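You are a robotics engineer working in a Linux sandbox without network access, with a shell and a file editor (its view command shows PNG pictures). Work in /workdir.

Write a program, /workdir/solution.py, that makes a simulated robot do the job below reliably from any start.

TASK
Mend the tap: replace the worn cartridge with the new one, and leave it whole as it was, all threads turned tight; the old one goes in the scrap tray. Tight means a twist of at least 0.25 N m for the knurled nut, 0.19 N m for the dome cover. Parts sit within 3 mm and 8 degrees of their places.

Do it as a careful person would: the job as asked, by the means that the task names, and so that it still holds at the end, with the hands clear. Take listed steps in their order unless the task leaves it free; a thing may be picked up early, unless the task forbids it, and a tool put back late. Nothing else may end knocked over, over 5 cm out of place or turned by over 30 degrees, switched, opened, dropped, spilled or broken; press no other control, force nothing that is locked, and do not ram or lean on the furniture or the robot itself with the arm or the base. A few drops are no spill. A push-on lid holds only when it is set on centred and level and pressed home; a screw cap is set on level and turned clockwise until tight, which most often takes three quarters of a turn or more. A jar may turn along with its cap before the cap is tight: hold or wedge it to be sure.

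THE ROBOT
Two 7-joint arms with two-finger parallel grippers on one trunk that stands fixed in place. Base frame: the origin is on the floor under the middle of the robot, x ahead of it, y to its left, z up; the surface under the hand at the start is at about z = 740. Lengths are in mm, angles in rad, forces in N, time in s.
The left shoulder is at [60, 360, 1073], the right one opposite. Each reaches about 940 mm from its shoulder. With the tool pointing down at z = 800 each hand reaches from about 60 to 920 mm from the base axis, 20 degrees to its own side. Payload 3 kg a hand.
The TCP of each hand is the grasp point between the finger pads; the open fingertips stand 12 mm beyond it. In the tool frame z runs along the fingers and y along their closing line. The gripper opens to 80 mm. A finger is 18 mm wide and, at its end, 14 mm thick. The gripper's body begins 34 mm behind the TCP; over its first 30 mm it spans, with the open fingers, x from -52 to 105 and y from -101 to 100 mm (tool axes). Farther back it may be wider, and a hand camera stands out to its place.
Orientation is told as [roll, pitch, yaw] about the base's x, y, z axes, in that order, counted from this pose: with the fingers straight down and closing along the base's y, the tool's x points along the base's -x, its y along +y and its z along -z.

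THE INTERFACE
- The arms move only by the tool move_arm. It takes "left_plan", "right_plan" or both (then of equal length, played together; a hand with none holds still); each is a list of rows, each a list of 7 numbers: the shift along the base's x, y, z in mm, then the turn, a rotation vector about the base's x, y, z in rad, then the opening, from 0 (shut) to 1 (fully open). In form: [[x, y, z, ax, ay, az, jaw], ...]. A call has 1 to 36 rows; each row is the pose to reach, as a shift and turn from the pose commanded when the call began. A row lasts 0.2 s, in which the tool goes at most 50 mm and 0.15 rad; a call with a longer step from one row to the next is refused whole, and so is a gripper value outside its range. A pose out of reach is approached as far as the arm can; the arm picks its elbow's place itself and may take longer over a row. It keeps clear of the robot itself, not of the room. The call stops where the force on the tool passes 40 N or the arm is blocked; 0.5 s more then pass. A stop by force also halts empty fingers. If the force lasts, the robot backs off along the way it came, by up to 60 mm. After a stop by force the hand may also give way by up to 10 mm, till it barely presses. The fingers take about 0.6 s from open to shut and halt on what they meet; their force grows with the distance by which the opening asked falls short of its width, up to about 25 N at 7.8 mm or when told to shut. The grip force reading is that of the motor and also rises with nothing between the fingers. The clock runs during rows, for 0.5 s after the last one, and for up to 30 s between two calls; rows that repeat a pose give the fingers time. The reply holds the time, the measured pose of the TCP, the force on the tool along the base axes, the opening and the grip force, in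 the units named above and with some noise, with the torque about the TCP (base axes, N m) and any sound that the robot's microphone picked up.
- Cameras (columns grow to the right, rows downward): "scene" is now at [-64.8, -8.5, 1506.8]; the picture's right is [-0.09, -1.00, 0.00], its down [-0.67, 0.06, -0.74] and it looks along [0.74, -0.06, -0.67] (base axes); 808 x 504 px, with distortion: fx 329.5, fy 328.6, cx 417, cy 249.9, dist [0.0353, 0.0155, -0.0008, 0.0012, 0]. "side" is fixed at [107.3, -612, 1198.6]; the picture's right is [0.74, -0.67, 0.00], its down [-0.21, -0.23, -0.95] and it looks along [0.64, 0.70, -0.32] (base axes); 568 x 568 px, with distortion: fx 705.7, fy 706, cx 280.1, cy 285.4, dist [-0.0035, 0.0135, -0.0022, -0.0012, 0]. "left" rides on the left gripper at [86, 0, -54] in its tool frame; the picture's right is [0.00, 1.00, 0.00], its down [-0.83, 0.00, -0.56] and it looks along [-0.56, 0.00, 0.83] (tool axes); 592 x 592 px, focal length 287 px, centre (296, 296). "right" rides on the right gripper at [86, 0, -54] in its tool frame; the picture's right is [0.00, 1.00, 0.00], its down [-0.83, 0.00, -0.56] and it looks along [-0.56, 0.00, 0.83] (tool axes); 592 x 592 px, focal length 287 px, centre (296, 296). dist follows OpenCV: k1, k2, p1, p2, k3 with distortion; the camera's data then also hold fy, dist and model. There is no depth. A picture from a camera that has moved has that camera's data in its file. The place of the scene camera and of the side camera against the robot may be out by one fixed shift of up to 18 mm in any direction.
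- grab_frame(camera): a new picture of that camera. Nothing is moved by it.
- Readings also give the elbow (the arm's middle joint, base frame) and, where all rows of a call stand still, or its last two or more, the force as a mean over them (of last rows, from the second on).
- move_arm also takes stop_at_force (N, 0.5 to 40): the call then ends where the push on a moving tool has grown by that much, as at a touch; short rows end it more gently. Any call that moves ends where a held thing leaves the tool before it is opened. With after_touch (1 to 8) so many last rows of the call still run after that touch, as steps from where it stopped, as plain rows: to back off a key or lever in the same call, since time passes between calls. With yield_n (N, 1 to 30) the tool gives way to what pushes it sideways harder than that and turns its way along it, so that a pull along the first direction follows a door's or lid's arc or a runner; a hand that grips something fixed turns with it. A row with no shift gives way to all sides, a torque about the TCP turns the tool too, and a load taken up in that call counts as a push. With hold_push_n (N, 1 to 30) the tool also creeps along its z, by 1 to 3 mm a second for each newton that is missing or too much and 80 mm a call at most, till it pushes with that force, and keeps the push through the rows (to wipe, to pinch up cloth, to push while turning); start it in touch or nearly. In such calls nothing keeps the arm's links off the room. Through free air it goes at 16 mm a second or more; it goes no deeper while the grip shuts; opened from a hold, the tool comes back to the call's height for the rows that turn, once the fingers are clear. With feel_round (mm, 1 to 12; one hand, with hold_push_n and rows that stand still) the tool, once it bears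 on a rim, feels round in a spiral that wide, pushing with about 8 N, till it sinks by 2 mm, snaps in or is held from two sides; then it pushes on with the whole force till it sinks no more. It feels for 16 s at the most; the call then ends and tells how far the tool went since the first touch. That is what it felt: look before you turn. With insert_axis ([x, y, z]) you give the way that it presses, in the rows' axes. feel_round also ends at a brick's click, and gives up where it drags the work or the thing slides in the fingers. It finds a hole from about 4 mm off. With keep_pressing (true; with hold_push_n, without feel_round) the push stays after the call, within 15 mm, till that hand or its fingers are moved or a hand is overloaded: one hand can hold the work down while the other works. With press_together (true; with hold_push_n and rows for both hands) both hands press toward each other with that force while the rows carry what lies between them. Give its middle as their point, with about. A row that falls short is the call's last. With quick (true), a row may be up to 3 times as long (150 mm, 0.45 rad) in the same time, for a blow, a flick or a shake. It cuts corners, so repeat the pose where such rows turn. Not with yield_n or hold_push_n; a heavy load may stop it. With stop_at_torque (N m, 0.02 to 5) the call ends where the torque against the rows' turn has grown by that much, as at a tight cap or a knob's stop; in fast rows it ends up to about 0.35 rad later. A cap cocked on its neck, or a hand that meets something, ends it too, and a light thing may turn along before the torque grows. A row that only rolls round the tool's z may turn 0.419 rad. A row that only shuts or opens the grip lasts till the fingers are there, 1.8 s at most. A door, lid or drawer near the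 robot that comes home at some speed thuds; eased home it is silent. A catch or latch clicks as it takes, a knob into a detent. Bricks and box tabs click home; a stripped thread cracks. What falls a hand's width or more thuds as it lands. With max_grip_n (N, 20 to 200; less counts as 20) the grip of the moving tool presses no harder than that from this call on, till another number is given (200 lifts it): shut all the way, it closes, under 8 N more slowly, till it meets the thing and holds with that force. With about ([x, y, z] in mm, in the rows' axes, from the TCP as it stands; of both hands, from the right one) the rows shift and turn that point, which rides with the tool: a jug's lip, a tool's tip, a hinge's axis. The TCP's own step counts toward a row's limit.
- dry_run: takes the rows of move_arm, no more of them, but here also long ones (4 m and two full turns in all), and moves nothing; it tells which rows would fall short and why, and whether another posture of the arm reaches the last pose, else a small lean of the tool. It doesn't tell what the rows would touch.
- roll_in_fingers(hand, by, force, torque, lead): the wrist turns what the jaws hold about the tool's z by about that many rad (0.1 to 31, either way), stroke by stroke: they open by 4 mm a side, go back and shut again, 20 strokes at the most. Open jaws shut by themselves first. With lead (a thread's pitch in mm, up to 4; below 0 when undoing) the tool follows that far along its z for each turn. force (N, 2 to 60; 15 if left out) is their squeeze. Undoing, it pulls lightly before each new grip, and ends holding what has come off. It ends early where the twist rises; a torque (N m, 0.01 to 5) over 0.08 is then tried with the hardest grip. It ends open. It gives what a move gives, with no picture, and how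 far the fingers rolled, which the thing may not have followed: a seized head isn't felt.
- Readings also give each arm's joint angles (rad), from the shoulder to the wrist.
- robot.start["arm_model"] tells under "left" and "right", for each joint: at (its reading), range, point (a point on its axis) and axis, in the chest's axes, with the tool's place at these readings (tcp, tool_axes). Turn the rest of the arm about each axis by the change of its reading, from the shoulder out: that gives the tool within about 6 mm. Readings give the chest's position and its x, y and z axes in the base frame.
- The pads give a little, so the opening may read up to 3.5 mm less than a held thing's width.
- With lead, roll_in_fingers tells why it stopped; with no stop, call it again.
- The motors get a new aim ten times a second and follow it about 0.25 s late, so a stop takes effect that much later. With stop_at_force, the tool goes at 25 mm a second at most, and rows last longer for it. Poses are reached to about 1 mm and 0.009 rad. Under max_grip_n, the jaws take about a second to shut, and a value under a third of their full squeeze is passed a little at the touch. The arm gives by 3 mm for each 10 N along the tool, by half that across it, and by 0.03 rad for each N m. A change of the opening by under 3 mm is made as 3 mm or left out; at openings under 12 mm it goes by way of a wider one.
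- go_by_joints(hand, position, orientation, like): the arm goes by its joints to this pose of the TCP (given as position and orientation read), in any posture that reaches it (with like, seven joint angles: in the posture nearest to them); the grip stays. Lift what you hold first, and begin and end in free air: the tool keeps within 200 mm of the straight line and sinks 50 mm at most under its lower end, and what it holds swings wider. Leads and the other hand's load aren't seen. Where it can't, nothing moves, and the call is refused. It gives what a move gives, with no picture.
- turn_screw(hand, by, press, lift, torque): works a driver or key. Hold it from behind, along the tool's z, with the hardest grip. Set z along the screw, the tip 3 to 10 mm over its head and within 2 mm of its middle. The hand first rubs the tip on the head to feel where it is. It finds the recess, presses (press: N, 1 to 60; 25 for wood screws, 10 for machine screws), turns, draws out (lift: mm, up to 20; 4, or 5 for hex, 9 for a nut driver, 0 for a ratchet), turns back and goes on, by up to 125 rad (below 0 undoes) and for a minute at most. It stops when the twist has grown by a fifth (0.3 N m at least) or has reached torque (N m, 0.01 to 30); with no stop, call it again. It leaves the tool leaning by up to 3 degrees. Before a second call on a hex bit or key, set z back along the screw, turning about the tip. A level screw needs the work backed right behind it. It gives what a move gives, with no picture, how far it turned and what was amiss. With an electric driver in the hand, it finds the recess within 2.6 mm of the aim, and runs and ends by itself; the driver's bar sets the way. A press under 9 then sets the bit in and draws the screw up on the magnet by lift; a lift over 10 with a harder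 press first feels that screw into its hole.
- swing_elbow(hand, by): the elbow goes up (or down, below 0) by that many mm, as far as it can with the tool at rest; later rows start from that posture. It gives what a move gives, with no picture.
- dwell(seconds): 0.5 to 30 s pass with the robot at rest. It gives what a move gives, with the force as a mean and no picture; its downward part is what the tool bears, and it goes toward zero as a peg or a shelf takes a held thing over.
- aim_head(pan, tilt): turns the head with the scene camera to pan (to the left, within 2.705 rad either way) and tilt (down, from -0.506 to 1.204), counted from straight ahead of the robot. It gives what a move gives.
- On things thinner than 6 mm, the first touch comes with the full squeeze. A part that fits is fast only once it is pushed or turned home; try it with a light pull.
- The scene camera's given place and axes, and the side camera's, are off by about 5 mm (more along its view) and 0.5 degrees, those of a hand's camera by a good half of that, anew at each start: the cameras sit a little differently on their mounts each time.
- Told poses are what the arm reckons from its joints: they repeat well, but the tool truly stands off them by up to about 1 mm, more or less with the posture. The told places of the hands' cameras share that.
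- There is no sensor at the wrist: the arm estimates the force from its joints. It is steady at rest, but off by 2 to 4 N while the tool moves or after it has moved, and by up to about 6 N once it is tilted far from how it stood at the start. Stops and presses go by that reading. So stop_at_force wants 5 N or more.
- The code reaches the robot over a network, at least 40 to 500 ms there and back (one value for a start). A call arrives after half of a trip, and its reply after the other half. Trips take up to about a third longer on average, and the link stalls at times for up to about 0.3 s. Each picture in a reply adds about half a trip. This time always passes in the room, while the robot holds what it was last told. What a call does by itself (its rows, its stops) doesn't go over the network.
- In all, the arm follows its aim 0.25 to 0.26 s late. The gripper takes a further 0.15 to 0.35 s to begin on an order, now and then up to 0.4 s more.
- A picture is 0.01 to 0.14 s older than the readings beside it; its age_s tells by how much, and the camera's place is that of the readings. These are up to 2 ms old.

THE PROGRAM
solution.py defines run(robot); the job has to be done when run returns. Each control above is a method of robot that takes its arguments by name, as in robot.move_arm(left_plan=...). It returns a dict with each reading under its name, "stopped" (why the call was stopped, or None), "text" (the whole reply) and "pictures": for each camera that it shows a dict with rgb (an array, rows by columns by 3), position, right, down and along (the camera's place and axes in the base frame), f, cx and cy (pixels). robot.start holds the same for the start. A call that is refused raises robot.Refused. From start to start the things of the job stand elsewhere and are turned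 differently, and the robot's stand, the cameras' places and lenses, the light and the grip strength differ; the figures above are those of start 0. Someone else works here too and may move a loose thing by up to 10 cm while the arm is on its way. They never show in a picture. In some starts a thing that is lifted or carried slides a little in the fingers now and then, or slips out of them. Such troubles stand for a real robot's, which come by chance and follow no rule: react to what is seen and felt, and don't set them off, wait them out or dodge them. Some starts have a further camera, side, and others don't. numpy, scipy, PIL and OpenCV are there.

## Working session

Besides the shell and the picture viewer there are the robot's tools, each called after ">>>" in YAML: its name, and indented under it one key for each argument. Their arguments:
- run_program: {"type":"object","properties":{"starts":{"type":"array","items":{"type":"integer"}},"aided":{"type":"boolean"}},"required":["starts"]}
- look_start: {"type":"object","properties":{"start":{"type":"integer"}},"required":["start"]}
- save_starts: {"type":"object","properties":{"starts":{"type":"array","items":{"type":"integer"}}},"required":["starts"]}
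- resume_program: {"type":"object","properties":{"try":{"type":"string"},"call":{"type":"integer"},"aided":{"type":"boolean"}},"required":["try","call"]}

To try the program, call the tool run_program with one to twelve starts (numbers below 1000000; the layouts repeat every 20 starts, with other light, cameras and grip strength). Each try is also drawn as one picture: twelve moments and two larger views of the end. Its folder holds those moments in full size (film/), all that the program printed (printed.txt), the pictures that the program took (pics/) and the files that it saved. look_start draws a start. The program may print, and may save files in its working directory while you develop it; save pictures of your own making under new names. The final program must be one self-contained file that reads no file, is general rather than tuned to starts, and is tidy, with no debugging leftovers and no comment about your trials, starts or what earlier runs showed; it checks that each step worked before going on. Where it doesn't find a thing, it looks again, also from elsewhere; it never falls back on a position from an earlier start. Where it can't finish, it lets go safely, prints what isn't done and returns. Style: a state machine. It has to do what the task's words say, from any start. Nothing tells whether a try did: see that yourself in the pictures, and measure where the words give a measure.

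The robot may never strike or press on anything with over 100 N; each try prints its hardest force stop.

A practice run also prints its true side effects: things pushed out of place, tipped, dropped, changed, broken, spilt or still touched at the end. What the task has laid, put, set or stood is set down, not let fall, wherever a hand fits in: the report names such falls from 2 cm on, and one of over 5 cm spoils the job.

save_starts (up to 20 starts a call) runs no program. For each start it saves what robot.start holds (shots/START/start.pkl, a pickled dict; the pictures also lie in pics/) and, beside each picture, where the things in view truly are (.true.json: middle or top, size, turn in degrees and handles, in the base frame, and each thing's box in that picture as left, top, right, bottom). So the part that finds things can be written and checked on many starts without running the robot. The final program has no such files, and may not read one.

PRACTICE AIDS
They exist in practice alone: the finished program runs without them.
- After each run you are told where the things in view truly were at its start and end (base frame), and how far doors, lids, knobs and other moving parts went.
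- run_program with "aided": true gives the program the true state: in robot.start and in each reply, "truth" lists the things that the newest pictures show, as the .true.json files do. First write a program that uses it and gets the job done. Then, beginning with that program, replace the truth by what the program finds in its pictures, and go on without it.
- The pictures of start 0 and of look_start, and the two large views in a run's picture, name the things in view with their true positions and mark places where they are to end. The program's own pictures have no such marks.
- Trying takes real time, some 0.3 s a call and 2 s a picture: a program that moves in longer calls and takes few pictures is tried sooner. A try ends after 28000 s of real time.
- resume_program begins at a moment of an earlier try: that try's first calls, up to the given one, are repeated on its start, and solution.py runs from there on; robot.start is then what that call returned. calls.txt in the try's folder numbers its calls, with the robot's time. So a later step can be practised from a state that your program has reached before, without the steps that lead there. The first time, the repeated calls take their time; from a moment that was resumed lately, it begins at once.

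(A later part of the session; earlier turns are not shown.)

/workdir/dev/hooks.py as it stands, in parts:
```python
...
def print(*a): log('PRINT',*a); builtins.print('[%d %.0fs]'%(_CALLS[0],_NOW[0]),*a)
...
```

```bash
cd /workdir; md5sum solution.py dev/solution_066.py; sed -n 45,100p runs/066_start135/calls.txt | tr '\n' ';'; echo; ls runs/066_start135/pics | grep png | head -30 | tr '\n' ' '; ls runs/066_start135/film
```

```text
3443db0ca8b8673a840bc07667f91fa5  solution.py
3443db0ca8b8673a840bc07667f91fa5  dev/solution_066.py
45 82.6 s move_arm;46 82.7 s grab_frame;47 82.8 s grab_frame;48 87.4 s move_arm;49 87.5 s grab_frame;50 90.1 s move_arm;51 90.2 s grab_frame;52 92.8 s move_arm;53 93.6 s move_arm;54 93.7 s grab_frame;55 96.3 s move_arm;56 96.4 s grab_frame;57 97.3 s dry_run;58 99.9 s move_arm;59 99.9 s grab_frame;60 103.2 s move_arm;61 103.4 s dry_run;62 106.5 s move_arm;63 106.5 s grab_frame;64 106.7 s dry_run;65 111.7 s move_arm;66 111.7 s grab_frame;67 113.8 s move_arm;68 115.4 s move_arm;69 117.9 s move_arm;70 119.2 s move_arm;71 119.3 s dry_run;72 122.5 s move_arm;73 123.6 s move_arm;74 125.2 s move_arm;75 126.2 s move_arm;76 128.7 s move_arm;77 130.1 s move_arm;78 131.1 s move_arm;79 132.0 s move_arm;80 133.0 s move_arm;81 134.7 s move_arm;82 135.8 s move_arm;83 139.7 s move_arm;84 141.1 s move_arm;85 141.1 s grab_frame;86 142.7 s dry_run;87 143.6 s move_arm;88 149.0 s move_arm;89 150.4 s move_arm;90 151.2 s move_arm;91 151.3 s dry_run;92 155.5 s move_arm;93 155.5 s grab_frame;94 155.8 s dry_run;95 160.1 s move_arm;96 160.2 s grab_frame;97 179.8 s dry_run;98 180.7 s move_arm;99 180.8 s grab_frame;100 189.5 s dry_run;
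000_left.png 000_right.png 000_scene.png 000_side.png 001_left.png 005_left.png 008_left.png 009_left.png 012_left.png 014_left.png 017_left.png 019_left.png 023_left.png 037_left.png 041_left.png 045_left.png 049_left.png 052_left.png 057_right.png 058_right.png 061_right.png 063_right.png 067_right.png 069_right.png 073_right.png 078_left.png 081_left.png 1002_left.png 1005_left.png 1008_left.png 00_0s.png
01_54s.png
02_149s.png
03_315s.png
04_516s.png
05_820s.png
06_1298s.png
07_1635s.png
08_2046s.png
09_2526s.png
10_3480s.png
11_3898s.png
```

View /workdir/runs/066_start135/film.png

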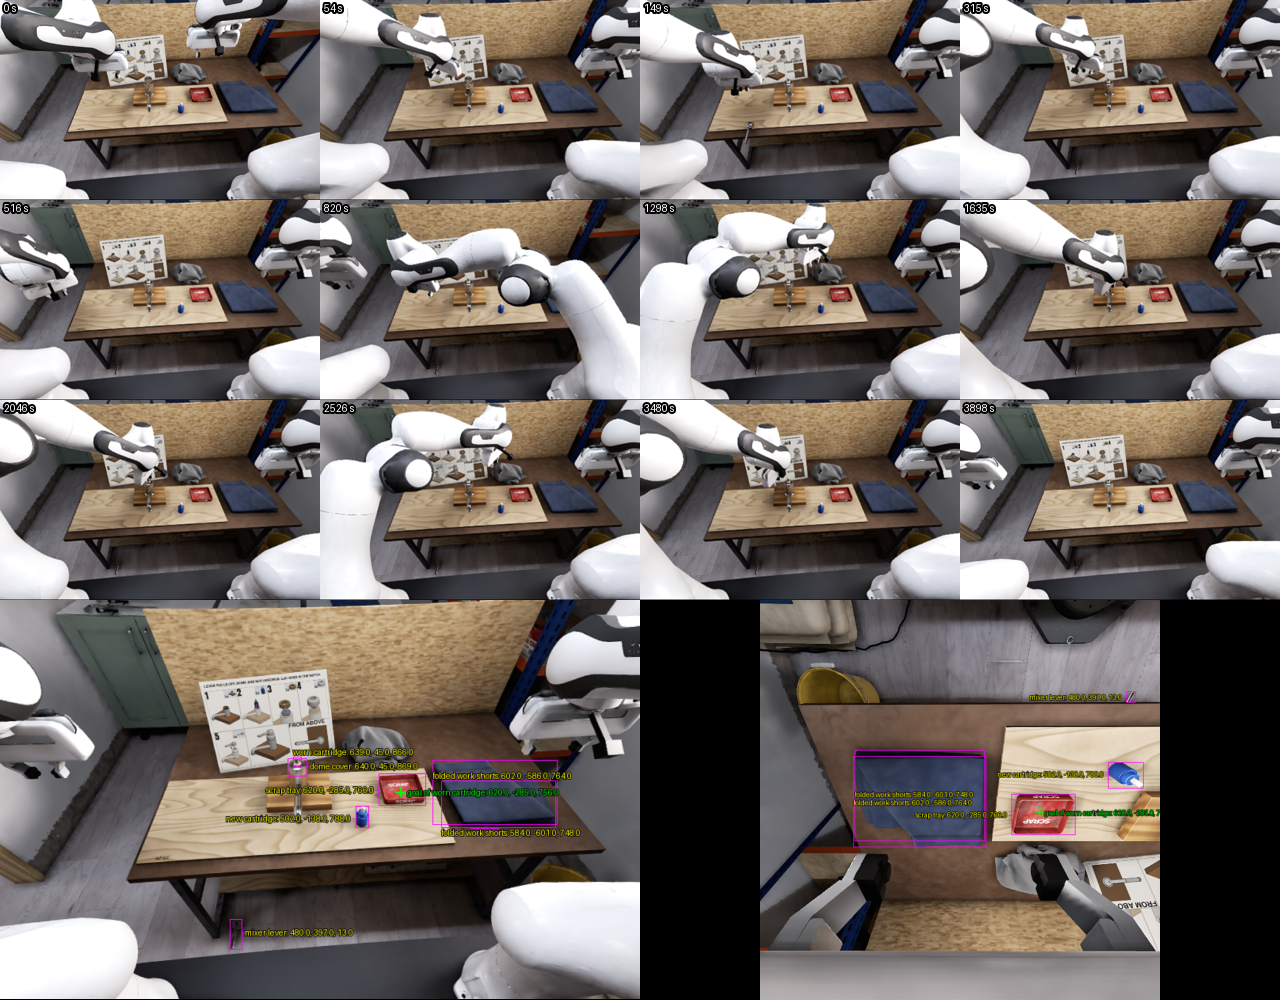

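```bash
cd /workdir && md5sum solution.py dev/solution_066.py && python3 -c "import ast;ast.parse(open('solution.py').read());print('parses')" && wc -l solution.py && grep -nE "open\(|pickle|truth|imwrite|np\.save|np\.load" solution.py | head
```

```text
3443db0ca8b8673a840bc07667f91fa5  solution.py
3443db0ca8b8673a840bc07667f91fa5  dev/solution_066.py
parses
2228 solution.py
```

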